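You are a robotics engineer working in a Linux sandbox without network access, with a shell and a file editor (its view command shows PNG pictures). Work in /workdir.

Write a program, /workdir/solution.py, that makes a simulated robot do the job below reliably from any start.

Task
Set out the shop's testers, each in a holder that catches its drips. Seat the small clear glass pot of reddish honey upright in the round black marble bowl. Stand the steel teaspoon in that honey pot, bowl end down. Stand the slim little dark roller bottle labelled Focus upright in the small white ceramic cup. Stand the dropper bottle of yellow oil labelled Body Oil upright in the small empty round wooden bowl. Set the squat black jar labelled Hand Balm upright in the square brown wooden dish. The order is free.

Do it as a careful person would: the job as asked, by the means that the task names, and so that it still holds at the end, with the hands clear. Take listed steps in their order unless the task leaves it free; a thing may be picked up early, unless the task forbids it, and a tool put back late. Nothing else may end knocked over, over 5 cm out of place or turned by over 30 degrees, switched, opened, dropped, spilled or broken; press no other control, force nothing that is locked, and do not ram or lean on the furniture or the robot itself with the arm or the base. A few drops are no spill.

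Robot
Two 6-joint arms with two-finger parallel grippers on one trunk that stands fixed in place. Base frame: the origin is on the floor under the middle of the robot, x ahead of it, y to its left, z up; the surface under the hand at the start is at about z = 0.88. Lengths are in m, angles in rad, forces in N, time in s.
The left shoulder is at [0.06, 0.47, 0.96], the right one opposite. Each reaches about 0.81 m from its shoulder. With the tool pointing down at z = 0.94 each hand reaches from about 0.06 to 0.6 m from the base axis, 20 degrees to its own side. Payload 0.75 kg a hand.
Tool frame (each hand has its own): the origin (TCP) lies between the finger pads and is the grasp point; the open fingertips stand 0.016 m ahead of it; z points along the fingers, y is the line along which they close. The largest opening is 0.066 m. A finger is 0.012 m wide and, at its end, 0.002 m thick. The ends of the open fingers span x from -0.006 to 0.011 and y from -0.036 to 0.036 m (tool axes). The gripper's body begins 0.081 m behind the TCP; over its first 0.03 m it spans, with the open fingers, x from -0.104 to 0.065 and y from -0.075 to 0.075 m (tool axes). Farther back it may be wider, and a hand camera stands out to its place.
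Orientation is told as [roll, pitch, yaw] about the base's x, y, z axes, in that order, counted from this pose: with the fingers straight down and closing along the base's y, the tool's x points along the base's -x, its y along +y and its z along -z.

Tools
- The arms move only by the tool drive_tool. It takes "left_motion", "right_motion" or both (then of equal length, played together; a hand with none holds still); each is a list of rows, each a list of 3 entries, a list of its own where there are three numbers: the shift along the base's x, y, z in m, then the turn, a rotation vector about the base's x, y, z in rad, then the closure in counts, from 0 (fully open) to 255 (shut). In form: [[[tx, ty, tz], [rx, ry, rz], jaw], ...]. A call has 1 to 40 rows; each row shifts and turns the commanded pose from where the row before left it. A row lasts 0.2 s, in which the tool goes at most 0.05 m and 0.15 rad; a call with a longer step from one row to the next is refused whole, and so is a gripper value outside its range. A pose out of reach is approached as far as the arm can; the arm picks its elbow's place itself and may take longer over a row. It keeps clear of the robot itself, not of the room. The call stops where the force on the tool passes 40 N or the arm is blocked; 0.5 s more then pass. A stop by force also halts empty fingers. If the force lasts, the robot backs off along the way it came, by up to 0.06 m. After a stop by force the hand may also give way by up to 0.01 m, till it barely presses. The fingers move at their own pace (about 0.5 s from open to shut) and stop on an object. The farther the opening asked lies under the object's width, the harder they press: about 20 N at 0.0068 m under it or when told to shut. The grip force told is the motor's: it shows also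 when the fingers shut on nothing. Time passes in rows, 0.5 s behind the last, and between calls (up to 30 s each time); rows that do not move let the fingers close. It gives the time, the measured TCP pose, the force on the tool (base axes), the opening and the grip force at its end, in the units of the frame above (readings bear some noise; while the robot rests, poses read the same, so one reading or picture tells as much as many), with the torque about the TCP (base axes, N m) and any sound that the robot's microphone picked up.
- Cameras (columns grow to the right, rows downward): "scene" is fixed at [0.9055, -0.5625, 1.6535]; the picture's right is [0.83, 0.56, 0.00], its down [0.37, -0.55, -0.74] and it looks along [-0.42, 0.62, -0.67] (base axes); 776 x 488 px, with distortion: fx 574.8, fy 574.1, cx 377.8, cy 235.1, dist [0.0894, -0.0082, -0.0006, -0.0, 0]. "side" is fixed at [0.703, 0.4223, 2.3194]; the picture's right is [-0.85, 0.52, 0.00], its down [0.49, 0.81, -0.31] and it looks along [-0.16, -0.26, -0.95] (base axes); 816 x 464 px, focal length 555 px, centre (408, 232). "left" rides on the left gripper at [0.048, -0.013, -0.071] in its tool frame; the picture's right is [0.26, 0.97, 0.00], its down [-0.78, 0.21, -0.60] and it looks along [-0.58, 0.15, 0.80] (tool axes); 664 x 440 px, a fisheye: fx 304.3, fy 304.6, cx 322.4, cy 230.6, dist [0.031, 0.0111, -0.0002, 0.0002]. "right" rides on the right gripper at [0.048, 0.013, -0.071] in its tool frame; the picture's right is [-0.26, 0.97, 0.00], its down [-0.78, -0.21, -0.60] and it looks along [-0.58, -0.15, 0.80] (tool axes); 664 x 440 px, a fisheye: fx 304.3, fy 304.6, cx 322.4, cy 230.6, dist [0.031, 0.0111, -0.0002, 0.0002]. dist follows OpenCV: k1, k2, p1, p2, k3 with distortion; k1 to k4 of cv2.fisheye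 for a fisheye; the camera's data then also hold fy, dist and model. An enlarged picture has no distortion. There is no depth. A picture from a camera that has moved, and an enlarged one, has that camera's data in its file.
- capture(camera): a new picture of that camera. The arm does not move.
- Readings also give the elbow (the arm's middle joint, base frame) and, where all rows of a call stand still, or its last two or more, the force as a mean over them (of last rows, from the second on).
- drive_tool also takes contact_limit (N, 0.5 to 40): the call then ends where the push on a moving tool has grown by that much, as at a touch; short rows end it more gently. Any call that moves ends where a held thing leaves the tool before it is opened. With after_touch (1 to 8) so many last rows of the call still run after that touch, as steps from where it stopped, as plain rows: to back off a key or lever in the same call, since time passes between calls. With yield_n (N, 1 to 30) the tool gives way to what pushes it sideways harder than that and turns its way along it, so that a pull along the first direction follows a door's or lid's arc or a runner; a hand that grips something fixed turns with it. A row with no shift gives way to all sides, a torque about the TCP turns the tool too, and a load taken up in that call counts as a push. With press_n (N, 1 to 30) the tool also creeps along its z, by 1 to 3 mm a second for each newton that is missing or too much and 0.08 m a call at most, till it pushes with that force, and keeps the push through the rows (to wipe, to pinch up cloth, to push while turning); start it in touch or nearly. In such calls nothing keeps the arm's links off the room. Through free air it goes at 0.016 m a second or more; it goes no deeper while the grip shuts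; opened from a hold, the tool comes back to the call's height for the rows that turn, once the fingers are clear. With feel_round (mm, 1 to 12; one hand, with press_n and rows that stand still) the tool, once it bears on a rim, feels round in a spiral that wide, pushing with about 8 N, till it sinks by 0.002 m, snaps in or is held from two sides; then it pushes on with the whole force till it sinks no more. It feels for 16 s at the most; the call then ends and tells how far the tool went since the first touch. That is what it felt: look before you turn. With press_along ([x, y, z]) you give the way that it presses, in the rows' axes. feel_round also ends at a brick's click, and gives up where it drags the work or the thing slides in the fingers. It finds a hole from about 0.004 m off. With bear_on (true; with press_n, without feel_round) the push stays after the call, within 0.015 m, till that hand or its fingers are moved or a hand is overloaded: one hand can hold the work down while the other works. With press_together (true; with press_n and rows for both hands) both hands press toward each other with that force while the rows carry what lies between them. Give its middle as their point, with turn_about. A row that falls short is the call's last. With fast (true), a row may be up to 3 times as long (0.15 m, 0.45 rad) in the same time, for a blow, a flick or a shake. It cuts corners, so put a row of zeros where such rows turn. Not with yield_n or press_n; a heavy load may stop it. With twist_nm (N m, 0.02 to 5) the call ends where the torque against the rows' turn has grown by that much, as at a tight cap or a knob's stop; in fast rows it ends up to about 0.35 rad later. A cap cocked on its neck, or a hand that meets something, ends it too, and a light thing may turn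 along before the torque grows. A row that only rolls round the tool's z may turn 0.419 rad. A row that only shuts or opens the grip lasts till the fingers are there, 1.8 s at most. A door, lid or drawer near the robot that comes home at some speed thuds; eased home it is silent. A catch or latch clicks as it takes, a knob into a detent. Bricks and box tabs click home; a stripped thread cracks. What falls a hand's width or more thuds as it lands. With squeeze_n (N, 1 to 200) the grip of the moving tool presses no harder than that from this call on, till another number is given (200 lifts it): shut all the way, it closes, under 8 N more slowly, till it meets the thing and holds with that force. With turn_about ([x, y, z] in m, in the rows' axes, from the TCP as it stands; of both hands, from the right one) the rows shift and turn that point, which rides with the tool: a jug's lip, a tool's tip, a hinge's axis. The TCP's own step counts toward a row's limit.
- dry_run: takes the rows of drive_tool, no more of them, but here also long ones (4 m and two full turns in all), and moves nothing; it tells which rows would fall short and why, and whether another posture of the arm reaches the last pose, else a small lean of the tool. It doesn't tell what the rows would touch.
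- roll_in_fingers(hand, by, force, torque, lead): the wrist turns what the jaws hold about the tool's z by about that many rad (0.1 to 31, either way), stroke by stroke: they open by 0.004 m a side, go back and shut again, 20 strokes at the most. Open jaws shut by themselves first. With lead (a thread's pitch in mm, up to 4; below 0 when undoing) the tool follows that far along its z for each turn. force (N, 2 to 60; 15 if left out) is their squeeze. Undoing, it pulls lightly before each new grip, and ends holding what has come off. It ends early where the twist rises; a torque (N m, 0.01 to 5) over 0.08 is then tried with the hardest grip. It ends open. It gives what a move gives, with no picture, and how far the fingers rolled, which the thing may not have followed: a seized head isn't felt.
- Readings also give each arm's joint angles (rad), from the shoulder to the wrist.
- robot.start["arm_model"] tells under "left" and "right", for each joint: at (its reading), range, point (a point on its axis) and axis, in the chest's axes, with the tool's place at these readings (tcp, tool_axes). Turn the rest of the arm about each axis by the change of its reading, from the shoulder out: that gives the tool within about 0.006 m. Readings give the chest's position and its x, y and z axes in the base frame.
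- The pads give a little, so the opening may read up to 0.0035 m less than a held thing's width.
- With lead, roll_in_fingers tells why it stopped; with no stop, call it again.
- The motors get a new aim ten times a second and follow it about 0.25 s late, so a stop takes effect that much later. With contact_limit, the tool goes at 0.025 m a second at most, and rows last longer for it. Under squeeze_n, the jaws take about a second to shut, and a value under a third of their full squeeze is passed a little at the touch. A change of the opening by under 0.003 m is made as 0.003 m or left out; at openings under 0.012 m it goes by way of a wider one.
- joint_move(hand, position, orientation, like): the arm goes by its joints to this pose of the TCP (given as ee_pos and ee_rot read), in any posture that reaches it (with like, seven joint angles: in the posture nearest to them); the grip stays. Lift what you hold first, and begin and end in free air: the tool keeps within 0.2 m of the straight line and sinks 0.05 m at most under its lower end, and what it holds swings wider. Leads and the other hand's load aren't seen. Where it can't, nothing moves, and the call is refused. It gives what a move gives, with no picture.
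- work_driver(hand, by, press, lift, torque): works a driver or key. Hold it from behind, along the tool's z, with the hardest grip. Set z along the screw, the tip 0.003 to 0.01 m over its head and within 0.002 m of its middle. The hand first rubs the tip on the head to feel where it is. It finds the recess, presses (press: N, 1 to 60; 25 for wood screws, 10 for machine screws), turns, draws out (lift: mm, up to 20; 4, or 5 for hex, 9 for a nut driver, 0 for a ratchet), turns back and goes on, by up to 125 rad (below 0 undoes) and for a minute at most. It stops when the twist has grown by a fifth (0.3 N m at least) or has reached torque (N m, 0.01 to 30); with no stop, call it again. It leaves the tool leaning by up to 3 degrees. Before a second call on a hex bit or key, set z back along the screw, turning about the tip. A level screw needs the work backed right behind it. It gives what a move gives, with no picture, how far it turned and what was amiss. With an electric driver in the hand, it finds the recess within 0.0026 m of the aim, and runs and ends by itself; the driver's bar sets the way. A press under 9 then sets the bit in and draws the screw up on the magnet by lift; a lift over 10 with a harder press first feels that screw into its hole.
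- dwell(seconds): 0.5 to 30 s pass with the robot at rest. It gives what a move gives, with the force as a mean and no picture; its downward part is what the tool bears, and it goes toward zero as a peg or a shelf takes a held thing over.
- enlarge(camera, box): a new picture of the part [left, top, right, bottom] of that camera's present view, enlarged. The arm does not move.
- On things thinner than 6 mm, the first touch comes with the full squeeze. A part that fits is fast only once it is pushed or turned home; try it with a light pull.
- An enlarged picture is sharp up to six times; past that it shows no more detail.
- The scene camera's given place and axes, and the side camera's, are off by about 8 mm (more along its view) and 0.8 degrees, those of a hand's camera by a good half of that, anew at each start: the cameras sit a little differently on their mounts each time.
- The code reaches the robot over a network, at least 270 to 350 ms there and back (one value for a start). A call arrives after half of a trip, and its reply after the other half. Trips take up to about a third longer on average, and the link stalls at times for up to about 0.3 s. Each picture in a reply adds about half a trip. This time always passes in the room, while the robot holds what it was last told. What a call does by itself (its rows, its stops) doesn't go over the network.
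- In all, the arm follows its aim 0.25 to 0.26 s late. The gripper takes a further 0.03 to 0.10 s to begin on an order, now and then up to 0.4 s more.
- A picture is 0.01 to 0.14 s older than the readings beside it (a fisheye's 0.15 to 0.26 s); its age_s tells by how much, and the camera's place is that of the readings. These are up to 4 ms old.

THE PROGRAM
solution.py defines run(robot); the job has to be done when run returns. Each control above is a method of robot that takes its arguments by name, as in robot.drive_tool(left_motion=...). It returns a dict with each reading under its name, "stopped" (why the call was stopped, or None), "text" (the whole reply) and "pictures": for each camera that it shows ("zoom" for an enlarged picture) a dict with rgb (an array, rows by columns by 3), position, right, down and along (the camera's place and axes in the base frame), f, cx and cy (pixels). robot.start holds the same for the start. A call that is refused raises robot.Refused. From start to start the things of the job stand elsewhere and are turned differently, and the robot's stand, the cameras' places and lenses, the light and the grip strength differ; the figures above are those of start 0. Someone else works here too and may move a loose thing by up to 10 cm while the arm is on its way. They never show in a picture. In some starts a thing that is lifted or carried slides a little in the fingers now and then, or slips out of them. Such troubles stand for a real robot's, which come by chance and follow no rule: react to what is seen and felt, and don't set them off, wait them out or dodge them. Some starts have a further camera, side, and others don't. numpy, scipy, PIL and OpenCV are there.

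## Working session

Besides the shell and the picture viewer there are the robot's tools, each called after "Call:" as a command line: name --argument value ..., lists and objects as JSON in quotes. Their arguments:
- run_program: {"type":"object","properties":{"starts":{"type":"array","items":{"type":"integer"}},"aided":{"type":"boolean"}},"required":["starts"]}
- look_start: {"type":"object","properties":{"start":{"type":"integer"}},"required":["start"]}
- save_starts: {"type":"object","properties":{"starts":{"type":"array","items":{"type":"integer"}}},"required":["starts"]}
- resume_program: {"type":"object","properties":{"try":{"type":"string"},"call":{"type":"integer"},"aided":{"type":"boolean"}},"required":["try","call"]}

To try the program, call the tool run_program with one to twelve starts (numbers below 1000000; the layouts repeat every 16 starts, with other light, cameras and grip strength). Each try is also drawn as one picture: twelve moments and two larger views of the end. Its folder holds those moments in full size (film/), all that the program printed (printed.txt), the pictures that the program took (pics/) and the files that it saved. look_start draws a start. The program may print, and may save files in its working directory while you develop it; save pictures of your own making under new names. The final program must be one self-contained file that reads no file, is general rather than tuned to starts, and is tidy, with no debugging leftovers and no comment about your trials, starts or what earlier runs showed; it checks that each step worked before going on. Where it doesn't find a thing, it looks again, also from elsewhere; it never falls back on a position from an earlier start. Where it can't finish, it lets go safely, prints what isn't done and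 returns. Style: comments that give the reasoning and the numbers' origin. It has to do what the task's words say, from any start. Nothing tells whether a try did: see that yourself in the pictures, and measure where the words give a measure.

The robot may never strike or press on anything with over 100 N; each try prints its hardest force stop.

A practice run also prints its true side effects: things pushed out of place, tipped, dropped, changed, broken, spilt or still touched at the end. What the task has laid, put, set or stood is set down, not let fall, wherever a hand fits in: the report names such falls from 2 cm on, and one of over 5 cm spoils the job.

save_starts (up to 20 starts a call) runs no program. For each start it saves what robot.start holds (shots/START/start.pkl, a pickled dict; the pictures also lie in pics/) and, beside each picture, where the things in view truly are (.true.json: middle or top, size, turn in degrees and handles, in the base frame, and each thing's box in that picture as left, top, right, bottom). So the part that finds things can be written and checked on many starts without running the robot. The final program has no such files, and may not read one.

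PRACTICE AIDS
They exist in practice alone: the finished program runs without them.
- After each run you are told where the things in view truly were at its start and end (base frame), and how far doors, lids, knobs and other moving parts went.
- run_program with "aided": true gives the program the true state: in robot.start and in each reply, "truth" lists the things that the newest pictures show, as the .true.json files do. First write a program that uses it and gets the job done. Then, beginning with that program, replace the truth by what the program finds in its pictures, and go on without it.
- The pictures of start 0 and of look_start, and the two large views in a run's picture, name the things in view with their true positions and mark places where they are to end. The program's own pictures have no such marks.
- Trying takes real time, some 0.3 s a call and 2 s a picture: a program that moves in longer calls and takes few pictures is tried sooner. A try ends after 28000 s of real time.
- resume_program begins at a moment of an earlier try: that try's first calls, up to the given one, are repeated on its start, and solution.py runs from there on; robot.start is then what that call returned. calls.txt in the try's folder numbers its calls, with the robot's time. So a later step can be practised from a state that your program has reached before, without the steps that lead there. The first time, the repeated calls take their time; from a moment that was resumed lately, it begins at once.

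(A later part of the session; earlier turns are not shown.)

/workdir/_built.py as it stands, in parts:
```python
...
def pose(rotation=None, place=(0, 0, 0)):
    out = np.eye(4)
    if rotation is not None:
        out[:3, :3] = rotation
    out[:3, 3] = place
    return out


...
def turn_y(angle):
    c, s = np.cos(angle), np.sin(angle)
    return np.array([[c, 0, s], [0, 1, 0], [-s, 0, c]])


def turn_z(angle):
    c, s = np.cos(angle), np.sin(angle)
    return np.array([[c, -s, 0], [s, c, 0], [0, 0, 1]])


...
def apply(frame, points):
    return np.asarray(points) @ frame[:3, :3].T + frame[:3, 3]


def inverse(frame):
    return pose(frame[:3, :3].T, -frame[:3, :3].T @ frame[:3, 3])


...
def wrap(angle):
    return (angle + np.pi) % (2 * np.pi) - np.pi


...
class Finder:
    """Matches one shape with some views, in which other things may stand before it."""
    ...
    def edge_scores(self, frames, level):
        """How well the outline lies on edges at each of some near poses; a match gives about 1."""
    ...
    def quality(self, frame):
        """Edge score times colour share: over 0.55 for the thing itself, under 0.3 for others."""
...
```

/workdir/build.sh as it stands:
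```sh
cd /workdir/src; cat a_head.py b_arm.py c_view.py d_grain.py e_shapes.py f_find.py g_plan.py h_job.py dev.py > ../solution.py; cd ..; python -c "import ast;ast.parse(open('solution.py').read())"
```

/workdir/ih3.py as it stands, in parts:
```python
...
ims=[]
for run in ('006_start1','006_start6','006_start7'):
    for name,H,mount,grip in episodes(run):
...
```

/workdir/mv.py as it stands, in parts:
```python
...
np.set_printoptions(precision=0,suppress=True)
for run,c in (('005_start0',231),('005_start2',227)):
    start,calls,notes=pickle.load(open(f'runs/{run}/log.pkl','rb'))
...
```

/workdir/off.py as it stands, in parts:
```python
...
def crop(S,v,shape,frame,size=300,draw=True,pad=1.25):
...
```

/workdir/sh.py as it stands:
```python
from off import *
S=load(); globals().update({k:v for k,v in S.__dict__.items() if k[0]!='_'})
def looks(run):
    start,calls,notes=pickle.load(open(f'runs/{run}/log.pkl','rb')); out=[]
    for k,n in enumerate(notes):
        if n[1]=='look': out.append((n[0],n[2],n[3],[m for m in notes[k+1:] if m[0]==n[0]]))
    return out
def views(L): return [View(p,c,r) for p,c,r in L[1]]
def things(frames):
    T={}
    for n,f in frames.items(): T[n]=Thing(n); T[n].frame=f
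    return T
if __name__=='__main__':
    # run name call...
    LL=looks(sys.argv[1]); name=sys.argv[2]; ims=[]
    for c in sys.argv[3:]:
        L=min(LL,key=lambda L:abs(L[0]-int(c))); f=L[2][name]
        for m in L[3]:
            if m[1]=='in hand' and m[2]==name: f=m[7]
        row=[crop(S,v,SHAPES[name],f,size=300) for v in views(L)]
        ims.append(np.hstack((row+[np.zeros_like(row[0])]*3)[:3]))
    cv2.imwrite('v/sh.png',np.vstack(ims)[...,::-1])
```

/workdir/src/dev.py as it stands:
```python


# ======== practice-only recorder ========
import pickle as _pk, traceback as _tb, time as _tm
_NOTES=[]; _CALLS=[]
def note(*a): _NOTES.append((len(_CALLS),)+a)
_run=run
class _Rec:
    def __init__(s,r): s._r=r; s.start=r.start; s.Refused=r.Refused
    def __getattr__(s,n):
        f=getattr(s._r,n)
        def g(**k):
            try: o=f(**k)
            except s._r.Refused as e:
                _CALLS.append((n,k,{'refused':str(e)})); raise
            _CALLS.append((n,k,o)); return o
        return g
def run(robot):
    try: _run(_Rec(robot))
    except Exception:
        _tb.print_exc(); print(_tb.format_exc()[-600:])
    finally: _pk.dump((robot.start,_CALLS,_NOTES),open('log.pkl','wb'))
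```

```bash
cd /workdir; cat > ln.py <<'E'
from sh import *
np.set_printoptions(precision=2,suppress=True,linewidth=170)
ims=[]
for run in ('005_start0','005_start2','006_start1','006_start3','006_start4','006_start5','006_start7'):
    LL=looks(run); o=run
    for L in LL[-2:]:
        V=views(L); T=things(L[2]); sh=SHAPES['spoon']; F=Finder(sh,V,[t for k,t in T.items() if k!='spoon']); P=T['pot'].frame
        res=[]
        for az in np.arange(0,360,10)*DEG:
            for lean in (35*DEG,):
                f=P@pose(turn_z(az))@pose(turn_y(np.pi/2+lean),[-19*MM,0,7*MM])@pose(place=-ERRANDS['spoon'].foot)
                res.append((F.edge_scores(f[None],0)[0],az,f))
        res.sort(key=lambda e:-e[0]); out=[]
        for s,az,f in res[:4]+res[18:20]:
            g=F.fit(f,[f[:3,0],f[:3,2]],[Z,f[:3,1]],4*MM,ERRANDS['spoon'].foot); out.append((F.edge_scores(g[None],1)[0],F.quality(g),s,az/DEG,g))
        b=max(out,key=lambda e:e[0]); g=b[4]; foot=apply(inverse(P)@g,ERRANDS['spoon'].foot)/MM; u=-g[:3,0]
        o+=f' | e{b[0]:.2f} q{b[1]:.2f} rough {b[2]:.2f}/{res[0][0]:.2f} false {max(out[-1][0],out[-2][0]):.2f} az{np.arctan2(u[1],u[0])/DEG:.0f} lean {np.arccos(u[2])/DEG:.0f} foot {np.hypot(*foot[:2]):.0f},{foot[2]:.0f}'
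    ims.append(np.vstack([crop(S,v,sh,g,size=190) for v in V[:2]])); print(o)
cv2.imwrite('v/sh.png',np.hstack(ims)[...,::-1])
E
python ln.py
```

```text
005_start0 | e0.30 q0.27 rough 0.12/0.12 false 0.22 az-13 lean 36 foot 25,6 | e0.40 q0.36 rough 0.20/0.21 false -0.03 az-3 lean 37 foot 24,5
005_start2 | e0.24 q0.19 rough 0.12/0.12 false 0.13 az10 lean 35 foot 20,4 | e0.25 q0.21 rough 0.01/0.07 false -0.01 az47 lean 33 foot 19,13
006_start1 | e0.40 q0.32 rough 0.18/0.21 false 0.21 az-32 lean 38 foot 24,7 | e0.60 q0.41 rough 0.51/0.51 false 0.25 az-31 lean 37 foot 23,11
006_start3 | e0.38 q0.35 rough 0.20/0.22 false 0.09 az48 lean 35 foot 21,7 | e0.37 q0.34 rough 0.15/0.16 false -0.00 az48 lean 38 foot 23,8
006_start4 | e0.28 q0.23 rough 0.09/0.18 false 0.03 az33 lean 36 foot 25,12 | e0.33 q0.24 rough 0.13/0.13 false 0.10 az21 lean 35 foot 21,9
006_start5 | e0.42 q0.30 rough 0.18/0.18 false 0.11 az-79 lean 38 foot 23,9 | e0.35 q0.25 rough 0.17/0.17 false 0.30 az-69 lean 38 foot 23,9
006_start7 | e0.22 q0.15 rough 0.19/0.19 false 0.02 az31 lean 32 foot 17,12 | e0.18 q0.14 rough 0.01/0.02 false 0.02 az29 lean 32 foot 14,12
```

View /workdir/v/sh.png

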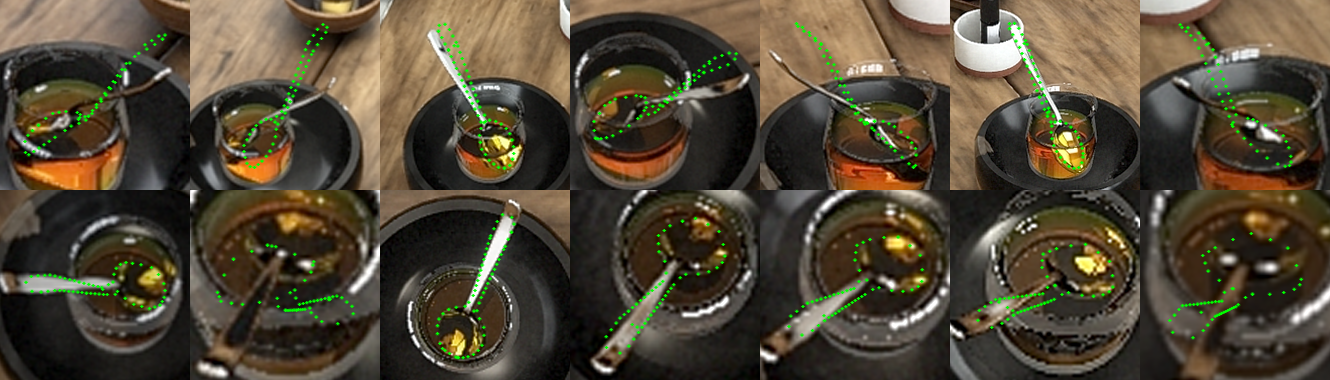

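```bash
cd /workdir; python - <<'E'
s=open('ln.py').read()
s=s.replace("for lean in (35*DEG,):","for lean in np.array([38,43,48])*DEG:").replace("[-19*MM,0,7*MM]","[-23*MM,0,9*MM]").replace("res[18:20]","[r for r in res if abs(wrap(r[1]-res[0][1]))>1][:2]").replace("np.arange(0,360,10)","np.arange(0,360,8)").replace("4*MM,ERR","6*MM,ERR")
open('ln.py','w').write(s)
E
python ln.py
```

```text
005_start0 | e0.52 q0.45 rough 0.19/0.24 false 0.11 az-14 lean 46 foot 27,11 | e0.52 q0.45 rough 0.20/0.29 false 0.02 az-2 lean 41 foot 29,16
005_start2 | e0.36 q0.28 rough 0.09/0.12 false 0.17 az9 lean 42 foot 33,12 | e0.24 q0.23 rough 0.06/0.11 false 0.07 az-16 lean 42 foot 32,8
006_start1 | e0.40 q0.32 rough 0.34/0.34 false 0.36 az86 lean 45 foot 25,9 | e0.75 q0.65 rough 0.42/0.67 false 0.12 az-27 lean 47 foot 31,11
006_start3 | e0.47 q0.41 rough 0.30/0.30 false 0.16 az46 lean 38 foot 23,10 | e0.51 q0.42 rough 0.20/0.27 false 0.08 az46 lean 47 foot 28,13
006_start4 | e0.48 q0.39 rough 0.34/0.34 false 0.20 az16 lean 46 foot 30,9 | e0.41 q0.27 rough 0.20/0.20 false 0.07 az16 lean 46 foot 25,17
006_start5 | e0.50 q0.37 rough 0.18/0.35 false 0.26 az-78 lean 46 foot 26,14 | e0.53 q0.43 rough -0.04/0.22 false 0.53 az-10 lean 36 foot 32,10
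006_start7 | e0.37 q0.27 rough 0.19/0.19 false 0.12 az32 lean 46 foot 27,10 | e0.32 q0.26 rough 0.10/0.12 false 0.08 az23 lean 47 foot 32,8
```

View /workdir/v/sh.png

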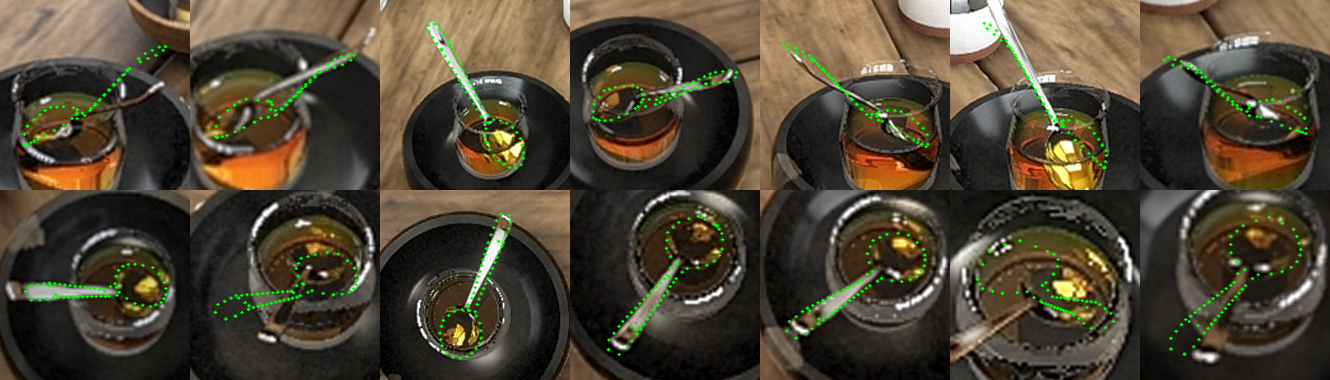

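```bash
cd /workdir && sh build.sh && wc -l src/*.py solution.py && cat src/a_head.py src/b_arm.py
```

```text
   113 src/a_head.py
   131 src/b_arm.py
   109 src/c_view.py
   206 src/d_grain.py
    22 src/dev.py
   133 src/e_shapes.py
   154 src/f_find.py
   181 src/g_plan.py
   332 src/h_job.py
    43 src/z_test1.py
  1381 solution.py
  2805 total
"""Sets out the shop's testers, each in its holder.

The readings of this robot are several degrees off, so the program first calibrates itself on the
grain of the table, which the fixed cameras and the hand cameras all see.  Things are found by
colour and then measured by fitting their known outlines.  Each is moved with a grasp that is
planned for reach and clearance, and is checked in fresh pictures before and after every step.

Lengths are in m and angles in rad unless a table says mm.  A pose is a 4 x 4 matrix.  An "aim" is
(x, y, z, yaw, tilt) of the point between the fingertips, with the closing line kept level: the
fingers lean from straight down by `tilt` toward the direction `yaw`.
"""
from functools import cached_property

import cv2
import numpy as np
from scipy.ndimage import maximum_filter1d
from scipy.optimize import least_squares
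from scipy.spatial import ConvexHull
from scipy.spatial.transform import Rotation

MM = 0.001
DEG = np.pi / 180
TABLE_Z = 0.88                            # from the robot's description; calibration refines it
WORK_AREA = (0.22, 0.70, -0.56, 0.46)     # x and y limits of what the hands can reach on the table
SIDES = {"left": 1, "right": -1}          # sign of y on each arm's own side


class Trouble(Exception):
    """A step did not work; the caller looks again and retries, or gives the step up."""


# ---------------------------------------------------------------------------------------------
# Geometry
# ---------------------------------------------------------------------------------------------

def pose(rotation=None, place=(0, 0, 0)):
    out = np.eye(4)
    if rotation is not None:
        out[:3, :3] = rotation
    out[:3, 3] = place
    return out


def turn(vector):
    return Rotation.from_rotvec(vector).as_matrix()


def turn_y(angle):
    c, s = np.cos(angle), np.sin(angle)
    return np.array([[c, 0, s], [0, 1, 0], [-s, 0, c]])


def turn_z(angle):
    c, s = np.cos(angle), np.sin(angle)
    return np.array([[c, -s, 0], [s, c, 0], [0, 0, 1]])


def nudged(frame, change):
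    """The pose turned about its own origin by change[:3] and shifted by change[3:]."""
    return pose(turn(change[:3]) @ frame[:3, :3], frame[:3, 3] + change[3:])


def apply(frame, points):
    return np.asarray(points) @ frame[:3, :3].T + frame[:3, 3]


def inverse(frame):
    return pose(frame[:3, :3].T, -frame[:3, :3].T @ frame[:3, 3])


def unit(vectors):
    return vectors / (np.linalg.norm(vectors, axis=-1, keepdims=True) + 1e-12)


def wrap(angle):
    return (angle + np.pi) % (2 * np.pi) - np.pi


def ramp(values, zero, one):
    return np.clip((values - zero) / (one - zero), 0, 1)


def grid(*axes):
    return np.stack(np.meshgrid(*axes, indexing="ij"), -1).reshape(-1, len(axes))


def blur(image, sigma):
    return cv2.GaussianBlur(image, (0, 0), sigma)


def lookup(image, pixels):
    """Bilinear samples of an image at an (n, m, 2) array of pixel places; 0 outside it."""
    pixels = pixels.astype(np.float32)
    return cv2.remap(image, pixels[..., 0], pixels[..., 1], cv2.INTER_LINEAR)


class Solid:
    """A convex body that can hide things; a vessel hides nothing that is seen through its mouth."""

    def __init__(self, points, vessel=False):
        self.points = points
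        self.faces = np.unique(ConvexHull(points, qhull_options="QJ").equations.round(4), axis=0)
        self.mouth = (self.faces[:, 2] > 0.99) & vessel

    def hides(self, eye, points):
        near = self.faces[:, :3] @ eye + self.faces[:, 3]
        far = points @ self.faces[:, :3].T + self.faces[:, 3]
        crossing = near / (near - far + 1e-12)
        enters = np.where(near > 0, np.where(far > 0, 2, crossing), 0)
        leaves = np.where((near <= 0) & (far > 0), crossing, 1).min(1)
        return (enters.max(1) < leaves) & ~(self.mouth[enters.argmax(1)] & (leaves == 1))


# ---------------------------------------------------------------------------------------------
# Arms
# ---------------------------------------------------------------------------------------------

FULL_OPENING = 0.066
# The 10 mm wide fingertips lie 3.5 mm off the tool's axis (measured in the hand cameras).  The
# fingers converge toward their ends, so they pinch just behind these.
PINCH = np.array([3.5, 0, 12]) * MM
# Friction holds a joint till its command leads it by this much (from the waist to the wrist).
# At the shoulder, a change of direction would otherwise cost the hand 15 mm of its way.
PLAY = np.array([0.1, 0.88, 0.32, 0, 0, 0]) * DEG


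def tool_pose(aim):
    rotation = turn_z(aim[3]) @ turn_y(np.pi - aim[4])
    return pose(rotation, aim[:3] - rotation @ PINCH)


def at_height(aim, z):
    return np.r_[aim[:2], z, aim[3:]]


def raised(aim, rise):
    return at_height(aim, aim[2] + rise)


def block(xs, ys, zs):
    return grid(xs, ys, zs) * MM


def hand_parts(opening):
    """The gripper as convex pieces in the tool frame: two fingers, rail, motor and camera."""
    # Sections of a finger (mm): its x limits, its y limits from the jaw's face, and its z.
    finger = np.vstack([block((-2, 9), (0, 3), [16]), block((-14, 16), (3, 16), [-20]),
                        block((-22, 24), (5, 27), [-45]), block((-24, 26), (5, 40), [-62])])
    finger += [0, opening / 2, 0]
    return [finger, finger * [1, -1, 1], block((-28, 35), (-75, 75), (-111, -66)),
            block((-40, 65), (-35, 35), (-190, -68)), block((-106, -40), (-25, 25), (-140, -78))]


class Arm:
    """Kinematics and calibration of one arm: waist, shoulder, elbow and a three-joint wrist."""

    def __init__(self, side, start):
        self.side = side
        model = start["arm_model"][side]
        points = np.array(model["point"])
        shoulder, elbow, wrist = points[1], points[3], points[5]
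        self.shoulder = shoulder + start["chest position"]
        self.upper = np.linalg.norm(elbow - shoulder)
        self.fore = np.linalg.norm(wrist - elbow)
        self.hand = np.linalg.norm(model["tcp"] - wrist)
        self.crank = np.arccos((elbow - shoulder)[2] / self.upper) - model["at"][1]
        self.limits = np.array(model["range"])[[0, 1, 3, 4, 5, 6]]
        self.take_readings(start)
        self.jaw = 0
        self.lead = np.zeros(6)               # where the command stands within each joint's play
        self.given_mount = inverse(self.read) @ given_pose(start["pictures"][side])
        self.mount = self.given_mount         # true place of the camera in the tool frame
        self.offsets = np.zeros(6)            # true joint angles less those that are read
        self.trim = np.eye(4)                 # what the latest picture adds to that model

    def take_readings(self, reply):
        rotation = Rotation.from_euler("xyz", reply[self.side + "_ee_rot"]).as_matrix()
        self.read = pose(rotation @ turn_y(np.pi), reply[self.side + "_ee_pos"])
        self.opening = reply[self.side + "_opening"]

    def chain(self, joints):
        """Elbow, wrist and tool pose at these joint angles."""
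        waist, shoulder, elbow, twist, bend, roll = joints
        plane = turn_z(waist)
        forearm = plane @ turn_y(shoulder + elbow)
        at_elbow = self.shoulder + self.upper * (plane @ turn_y(shoulder + self.crank))[:, 2]
        at_wrist = at_elbow + self.fore * forearm[:, 2]
        rotation = forearm @ turn_z(twist) @ turn_y(bend) @ turn_z(roll)
        return at_elbow, at_wrist, pose(rotation, at_wrist + self.hand * rotation[:, 2])

    def joints(self, tool):
        """Joint angles, elbow up, for a tool pose; one that is too far gives a straight arm."""
        x, y, z = tool[:3, 3] - self.hand * tool[:3, 2] - self.shoulder
        waist, span = np.arctan2(y, x), np.linalg.norm([x, y, z])
        cosine = (span**2 - self.upper**2 - self.fore**2) / (2 * self.upper * self.fore)
        fold = np.arccos(np.clip(cosine, -1, 1))
        lean = np.arctan2(np.hypot(x, y), z) - np.arctan2(self.fore * np.sin(fold),
                                                          self.upper + self.fore * np.cos(fold))
        wrist = (turn_z(waist) @ turn_y(lean + fold)).T @ tool[:3, :3]
        return np.array([waist, lean - self.crank, fold + self.crank,
                         np.arctan2(wrist[1, 2], wrist[0, 2]),
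                         np.arccos(np.clip(wrist[2, 2], -1, 1)),
                         np.arctan2(wrist[2, 1], -wrist[2, 0])])

    def modelled(self, read):
        return self.chain(self.joints(read) + self.offsets)[2]

    @property
    def tool(self):
        """Where the tool truly is."""
        return self.trim @ self.modelled(self.read)

    def bearing(self, place):
        return np.arctan2(place[1] - self.shoulder[1], place[0] - self.shoulder[0])

    @property
    def aim(self):
        tool = self.tool
        place = apply(tool, PINCH)
        yaw = np.arctan2(-tool[0, 1], tool[1, 1])
        yaw = self.bearing(place) + wrap(yaw - self.bearing(place))
        return np.r_[place, yaw, np.arctan2(-tool[2, 0], -tool[2, 2])]

    def joints_to_read(self, aim):
        """What the joints read when the hand is truly at this aim."""
        return self.joints(inverse(self.trim) @ tool_pose(aim)) - self.offsets

    def slack(self, aim):
        """How far the nearest joint stays from its stop or from a singular posture."""
        joints = self.joints_to_read(aim)
        straight_elbow, straight_wrist = joints[2] - self.crank, joints[4]
        return min(*(joints - self.limits[:, 0]), *(self.limits[:, 1] - joints),
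                   (straight_elbow - 20 * DEG) / 2, straight_wrist - 10 * DEG,
                   110 * DEG - abs(joints[3]))

    def pieces(self):
        """The whole arm as convex pieces in the base frame; its links are about 0.09 m thick."""
        elbow, wrist, _ = self.chain(self.joints(self.read))
        tool, cube = self.tool, block(*[(-45, 45)] * 3)
        links = [(self.shoulder, elbow), (elbow, wrist), (wrist, apply(tool, [0, 0, -0.17]))]
        return ([apply(tool, part) for part in hand_parts(self.opening)]
                + [np.vstack([a + cube, b + cube]) for a, b in links])
```

```bash
cd /workdir && cat src/c_view.py src/d_grain.py
```

```text
# ---------------------------------------------------------------------------------------------
# Pictures
# ---------------------------------------------------------------------------------------------

USUAL_WOOD = (4.75, 0.24, 0.30)           # the table's tone, for pictures that show none of it


def given_pose(picture):
    axes = np.array([picture["right"], picture["down"], picture["along"]]).T
    return pose(Rotation.from_matrix(axes).as_matrix(), picture["position"])


class View:
    """A picture, the best known pose of its camera, and the pieces of the robot before it."""

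    def __init__(self, picture, camera, robot_pieces=()):
        self.picture = picture
        self.rgb = picture["rgb"]
        self.camera = camera
        self.size = np.array(self.rgb.shape[1::-1])
        self.robot = [Solid(points) for points in robot_pieces]

    def pixels(self, local):
        """Pixel places of points given in the camera's own axes."""
        lens = self.picture
        x, y, z = local[..., 0], local[..., 1], local[..., 2]
        if lens.get("model") == "fisheye":
            radius = np.hypot(x, y) + 1e-9
            angle = np.arctan2(radius, z)
            scale = angle * np.polyval([*lens["dist"][3::-1], 1], angle**2) / radius
        else:
            # The fixed cameras' tangential terms stay under a pixel and are left out.
            scale = 1 / np.maximum(z, 1e-3)
            if "dist" in lens:
                square = np.minimum((x * x + y * y) * scale**2, 2)
                scale = scale * (1 + square * (lens["dist"][0] + square * lens["dist"][1]))
        return np.stack([lens["f"] * scale * x + lens["cx"],
                         lens.get("fy", lens["f"]) * scale * y + lens["cy"]], -1)

    def project(self, points):
        return self.pixels(apply(inverse(self.camera), points))

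    def sample(self, image, points):
        return lookup(image, self.project(points)[None])[0]

    @cached_property
    def framed(self):
        """1 where the picture shows anything; a fisheye's corners are black from 62 degrees on."""
        mask = np.ones(self.rgb.shape[:2], np.float32)
        if self.picture.get("model") == "fisheye":
            rows, columns = np.indices(mask.shape)
            off_axis = np.hypot(columns - self.picture["cx"], rows - self.picture["cy"])
            mask[off_axis > 62 * DEG * self.picture["f"]] = 0
        return mask

    @cached_property
    def clear(self):
        """1 where the picture shows anything but the robot."""
        mask = self.framed.copy()
        for piece in self.robot:
            pixels = np.clip(self.project(piece.points), -5000, 5000).astype(np.int32)
            cv2.fillConvexPoly(mask, cv2.convexHull(pixels), 0)
        return mask

    @cached_property
    def tone(self):
        """Log brightness, redness and yellowness; the offset calms the noise of dark pixels."""
        red, green, blue = cv2.split(np.log(blur(self.rgb.astype(np.float32), 0.7) + 12))
        return np.dstack([(red + green + blue) / 3, red - green, green - blue])

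    @cached_property
    def wood(self):
        """Mask of the pixels that are coloured like the table under any of the usual lights."""
        bright, red, yellow = cv2.split(self.tone)
        return ((red > 0.045) & (red < 0.5) & (red < 1.6 * yellow + 0.03) & (yellow < 0.7)
                & (bright > np.log(42)))

    @cached_property
    def colours(self):
        """Maps, 0 to 1, of the things' colours, which are judged against the wood's own."""
        wood = np.median(self.tone[self.wood], 0) if self.wood.mean() > 0.02 else USUAL_WOOD
        bright, red, yellow = cv2.split(self.tone - np.float32(wood))
        dark, grey = ramp(bright, -0.6, -0.9), ramp(red + yellow, -0.12, -0.28)
        honey = ramp(red, 0.15, 0.3)
        # Shade and sheen change the wood's redness by 0.62 of its yellowness; brown is redder.
        brown = ramp(red - 0.62 * yellow, 0.025, 0.07) * ramp(bright, 0, -0.25) * (1 - honey)
        return {"black": np.maximum(dark, grey * ramp(bright, 0.2, -0.2)),
                "white": grey * ramp(bright, -0.4, 0), "grey": np.maximum(dark, grey),
                "honey": honey, "brown": brown,
                "table": (1 - dark) * (1 - honey) * ramp(red + yellow, -0.24, -0.12)}

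    @cached_property
    def edges(self):
        """Edge strength by doubled direction, (cos, sin), blurred widely and narrowly.

        It is taken against its surroundings, so that faint glass counts beside black plastic.
        """
        fields = []
        for sigma in (2.2, 0.7):
            image = blur(self.tone, sigma) * np.float32([1, 2, 2])
            dx, dy = (cv2.Sobel(image, -1, *order, scale=(sigma + 0.5) / 8)
                      for order in ((1, 0), (0, 1)))
            xx, yy, xy = (dx * dx).sum(-1), (dy * dy).sum(-1), (dx * dy).sum(-1)
            strength = np.sqrt(xx + yy) + 1e-4
            scale = 1 / strength / (blur(strength, 2 * sigma + 2) + 0.04)
            fields.append(np.dstack([(xx - yy) * scale, 2 * xy * scale]))
        return fields


# ---------------------------------------------------------------------------------------------
# The table's grain as a map
# ---------------------------------------------------------------------------------------------

MAP_X = np.arange(0.17, 0.78, MM)
MAP_Y = np.arange(-0.62, 0.56, MM)


def map_points(cells):
    return np.c_[MAP_X[0] + cells[:, 0] * MM, MAP_Y[0] + cells[:, 1] * MM,
                 np.full(len(cells), TABLE_Z)]


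def on_table(camera, rays):
    directions = rays @ camera[:3, :3].T
    return camera[:3, 3] + directions * ((TABLE_Z - camera[2, 3]) / directions[:, 2:])


def grain(view, camera):
    """The wood's fine pattern laid flat at 1 mm a cell, and a mask of where it is seen."""
    wood = cv2.morphologyEx(np.uint8(view.wood * view.clear), cv2.MORPH_CLOSE, np.ones((3, 3)))
    wood = cv2.erode(wood, np.ones((5, 5), np.uint8), borderValue=0)
    shade = blur(np.log(view.rgb[..., :2].mean(-1, dtype=np.float32) + 8), 0.7)

    # The mapping is smooth, so every 4th cell is projected and the rest interpolated.
    xs, ys = MAP_X[0] + (np.arange(0, len(MAP_X), 4) + 1.5) * MM, \
        MAP_Y[0] + (np.arange(0, len(MAP_Y), 4) + 1.5) * MM
    points = grid(xs, ys, [TABLE_Z]).reshape(len(xs), len(ys), 3)
    steep = unit(camera[:3, 3] - points)[..., 2]
    coarse = np.dstack([view.pixels(apply(inverse(camera), points)), steep]).astype(np.float32)
    fine = cv2.resize(coarse, None, fx=4, fy=4)[:len(MAP_X), :len(MAP_Y)]
    flat = lookup(np.dstack([shade, wood.astype(np.float32)]), fine[..., :2])
    # Seen at under 18 degrees the grain is smeared out.
    mask = ((flat[..., 1] > 0.99) & (fine[..., 2] > np.sin(18 * DEG))).astype(np.float32)

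    def mean(image, sigma):
        return blur(image * mask, sigma) / (blur(mask, sigma) + 1e-4)

    # A band of 1 to 3.5 mm drops noise, shadows and sheen; its strength is then evened out.
    band = mean(flat[..., 0], 1) - mean(flat[..., 0], 3.5)
    return band / np.sqrt(mean(band * band, 5) + 0.008**2) * mask, mask


class TableMap:
    """The grain as the fixed cameras see it; any picture of the table can be located on it."""

    def __init__(self, views):
        total = weight = 0
        for view in views:
            pattern, mask = grain(view, view.camera)
            total, weight = total + pattern, weight + mask
        self.pattern = total / np.maximum(weight, 1)
        self.mask = np.minimum(weight, 1)

    def matches(self, view, camera, half, search):
        """Rays of the view's patches (2 * half mm wide) and the map points that they match."""
        pattern, mask = grain(view, camera)
        size = (2 * half + 1,) * 2
        usable = (cv2.blur(mask, size) > 0.7) & (cv2.blur(self.mask, size) > 0.4)
        padded = np.pad(self.pattern, search)
        found = []
        for i, j in grid(*(np.arange(half, n - half, half) for n in mask.shape)):
            if not usable[i, j]:
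                continue
            patch = pattern[i - half:i + half + 1, j - half:j + half + 1]
            window = padded[i - half:i + half + 1 + 2 * search, j - half:j + half + 1 + 2 * search]
            score = cv2.matchTemplate(window, patch, cv2.TM_CCORR) / (np.sum(patch**2) + 1e-6)
            a, b = np.unravel_index(score.argmax(), score.shape)
            if score[a, b] > 0.3 and 0 < a < 2 * search and 0 < b < 2 * search:
                found.append([i, j, i - search + a + summit(score[a - 1:a + 2, b]),
                              j - search + b + summit(score[a, b - 1:b + 2])])
        found = np.reshape(found, (-1, 4))
        return unit(apply(inverse(camera), map_points(found[:, :2]))), map_points(found[:, 2:])

    def locate(self, views, doubt_turn, doubt_shift):
        """Corrects the camera pose that these views share, whose likely errors are given.

        Returns the agreeing rays and map points, or None where too little of the table is seen.
        """
        first = views[0].camera
        doubt = np.repeat([doubt_turn, doubt_shift], 3)
        change = np.zeros(6)
        passes = [(16, 10, 2 * MM), (12, 4, MM)]      # half patch, search, tolerance
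        if doubt_turn > 0.5 * DEG:
            passes.insert(0, (18, 50, 5 * MM))
        for half, search, tolerance in passes:
            camera = nudged(first, change)
            rays, points = map(np.vstack, zip(*(self.matches(view, camera, half, search)
                                                for view in views)))
            if len(rays) < 15:
                return None
            if search > 10:
                change[:3], agree = consensus_turn(camera, rays, points)
                rays, points = rays[agree], points[agree]

            def misfit(trial):
                # The grain runs along y, so a patch is placed twice as well in x.
                error = on_table(nudged(first, trial), rays) - points
                return np.r_[(error[:, :2] / [tolerance / 2, tolerance]).ravel(), trial / doubt]

            change = least_squares(misfit, change, loss="cauchy", x_scale=doubt).x
        camera = nudged(first, change)
        agree = np.linalg.norm(on_table(camera, rays) - points, axis=1) < MM
        if agree.sum() < max(15, 0.22 * len(agree)):  # by chance, 6 in 100 would agree
            return None
        for view in views:
            view.camera = camera
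        return rays[agree], points[agree]


def summit(three):
    """Where the parabola through three samples peaks, counted from the middle one."""
    return 0.5 * (three[0] - three[2]) / (three[0] - 2 * three[1] + three[2] - 1e-9)


def consensus_turn(camera, rays, points):
    """The turn of the camera that most matches agree with, tried on pairs of them."""
    seen, wanted = rays @ camera[:3, :3].T, unit(points - camera[:3, 3])
    best, most = np.zeros(3), np.zeros(len(rays), bool)
    for pair in np.random.default_rng(0).integers(len(rays), size=(200, 2)):
        u, _, vt = np.linalg.svd(wanted[pair].T @ seen[pair])
        rotation = u @ np.diag([1, 1, np.linalg.det(u @ vt)]) @ vt
        agree = np.linalg.norm(seen @ rotation.T - wanted, axis=1) < 1.1 * DEG
        if agree.sum() > most.sum():
            best, most = Rotation.from_matrix(rotation).as_rotvec(), agree
    return best, most


# Outline of the end of an open finger as its own camera sees it: up the outer edge, across the
# tip and back down the inner edge (tool frame, mm; fitted to pictures at several openings).
FINGER_OUTLINE = np.array([[15.9, 48.6, -20], [8.7, 33, 16], [-1.6, 32.8, 16],
                           [-13.6, 35.9, -20]]) * MM


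def finger_edges(arm, views):
    """Points of the open fingers' outline, with their pixel places and normals in the views.

    The fingers stay put in the picture while the background changes, so the views are pooled.
    """
    points, tangents = [], []
    for side in (1, -1):
        corners = FINGER_OUTLINE * [1, side, 1]
        for a, b, count in zip(corners, corners[1:], (10, 4, 10)):
            points.append(np.linspace(a, b, count + 2)[1:-1])
            tangents.append(np.tile(side * unit(b - a), (count, 1)))
    points, tangents = np.vstack(points), np.vstack(tangents)
    lens, to_camera = views[0], inverse(arm.given_mount)
    along = unit(lens.pixels(apply(to_camera, points + MM * tangents))
                 - lens.pixels(apply(to_camera, points)))
    outward = along[:, ::-1] * [-1, 1]
    # The fingers are dark grey; the background is brown or bright in most of the views.
    background = np.mean([np.clip(np.maximum((rgb[..., 0] - rgb[..., 2] - 8) / 20,
                                             (rgb[..., 1] - 90) / 40), 0, 1)
                          for rgb in (blur(v.rgb.astype(np.float32), 1) for v in views)], 0)
    steps = np.arange(-11, 12) * MM                   # over three times the mount's usual error
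    trials = lens.pixels(apply(to_camera, points - grid(steps, steps, steps)[:, None]))
    contrast = lookup(background, trials + 2.5 * outward) - lookup(background, trials - 2.5 * outward)
    rough = trials[contrast.sum(1).argmax()]
    red = blur(np.mean([v.rgb[..., 0] for v in views], 0).astype(np.float32), 0.7)
    across = rough[:, None] + np.arange(-4, 4.1, 0.25)[:, None] * outward[:, None]
    rise = lookup(red, across + 0.7 * outward[:, None]) - lookup(red, across - 0.7 * outward[:, None])
    return points, across[np.arange(len(points)), rise.argmax(1)], outward


def calibrate(arms, scene, shots):
    """Fits joint offsets, camera mounts and the table's height; returns the scene camera's pose.

    Each shot is (arm, view, rays, map points).  A map point is really a ray of the scene camera,
    so that camera's pose is fitted too.  The priors are the errors that the description gives.
    """
    arm_doubt = np.r_[[1.5 * DEG] * 6, [0.3 * DEG] * 3, [3 * MM] * 3, [MM] * 3]
    doubt = np.r_[[0.6 * DEG] * 3, [7 * MM] * 3, 3 * MM, arm_doubt, arm_doubt]
    sights = []
    for arm, view, rays, points in shots:
        some = np.linspace(0, len(rays) - 1, min(len(rays), 80)).astype(int)
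        joints = arm.joints(given_pose(view.picture) @ inverse(arm.given_mount))
        sights.append((arm, joints, rays[some], unit(apply(inverse(scene), points[some]))))
    fingers = []
    for arm in arms:
        views = [view for owner, view, _, _ in shots if owner is arm]
        fingers.append((arm, views[0], *finger_edges(arm, views)))

    def adopt(values):
        for arm, own in zip(arms, values[7:].reshape(2, -1)):
            arm.offsets = own[:6]
            arm.mount = nudged(arm.given_mount, own[6:12])
            arm.trim = pose(place=own[12:] + [0, 0, values[6]])
        return nudged(scene, values[:6])

    def misfit(values):
        fixed = adopt(values)
        errors = [values / doubt]
        # Matches in one picture share their errors, so each counts as if it were 2 mm off.
        for arm, joints, rays, scene_rays in sights:
            camera = arm.trim @ arm.chain(joints + arm.offsets)[2] @ arm.mount
            gap = on_table(camera, rays) - on_table(fixed, scene_rays)
            errors.append(gap[:, :2].ravel() / (2 * MM))
        for arm, lens, points, pixels, normals in fingers:
            gap = lens.pixels(apply(inverse(arm.mount), points)) - pixels
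            errors.append(np.sum(gap * normals, 1) / 0.7)
        return np.concatenate(errors)

    rough = least_squares(misfit, np.zeros(len(doubt)), x_scale=doubt).x
    return adopt(least_squares(misfit, rough, x_scale=doubt, loss="soft_l1", f_scale=2).x)
```

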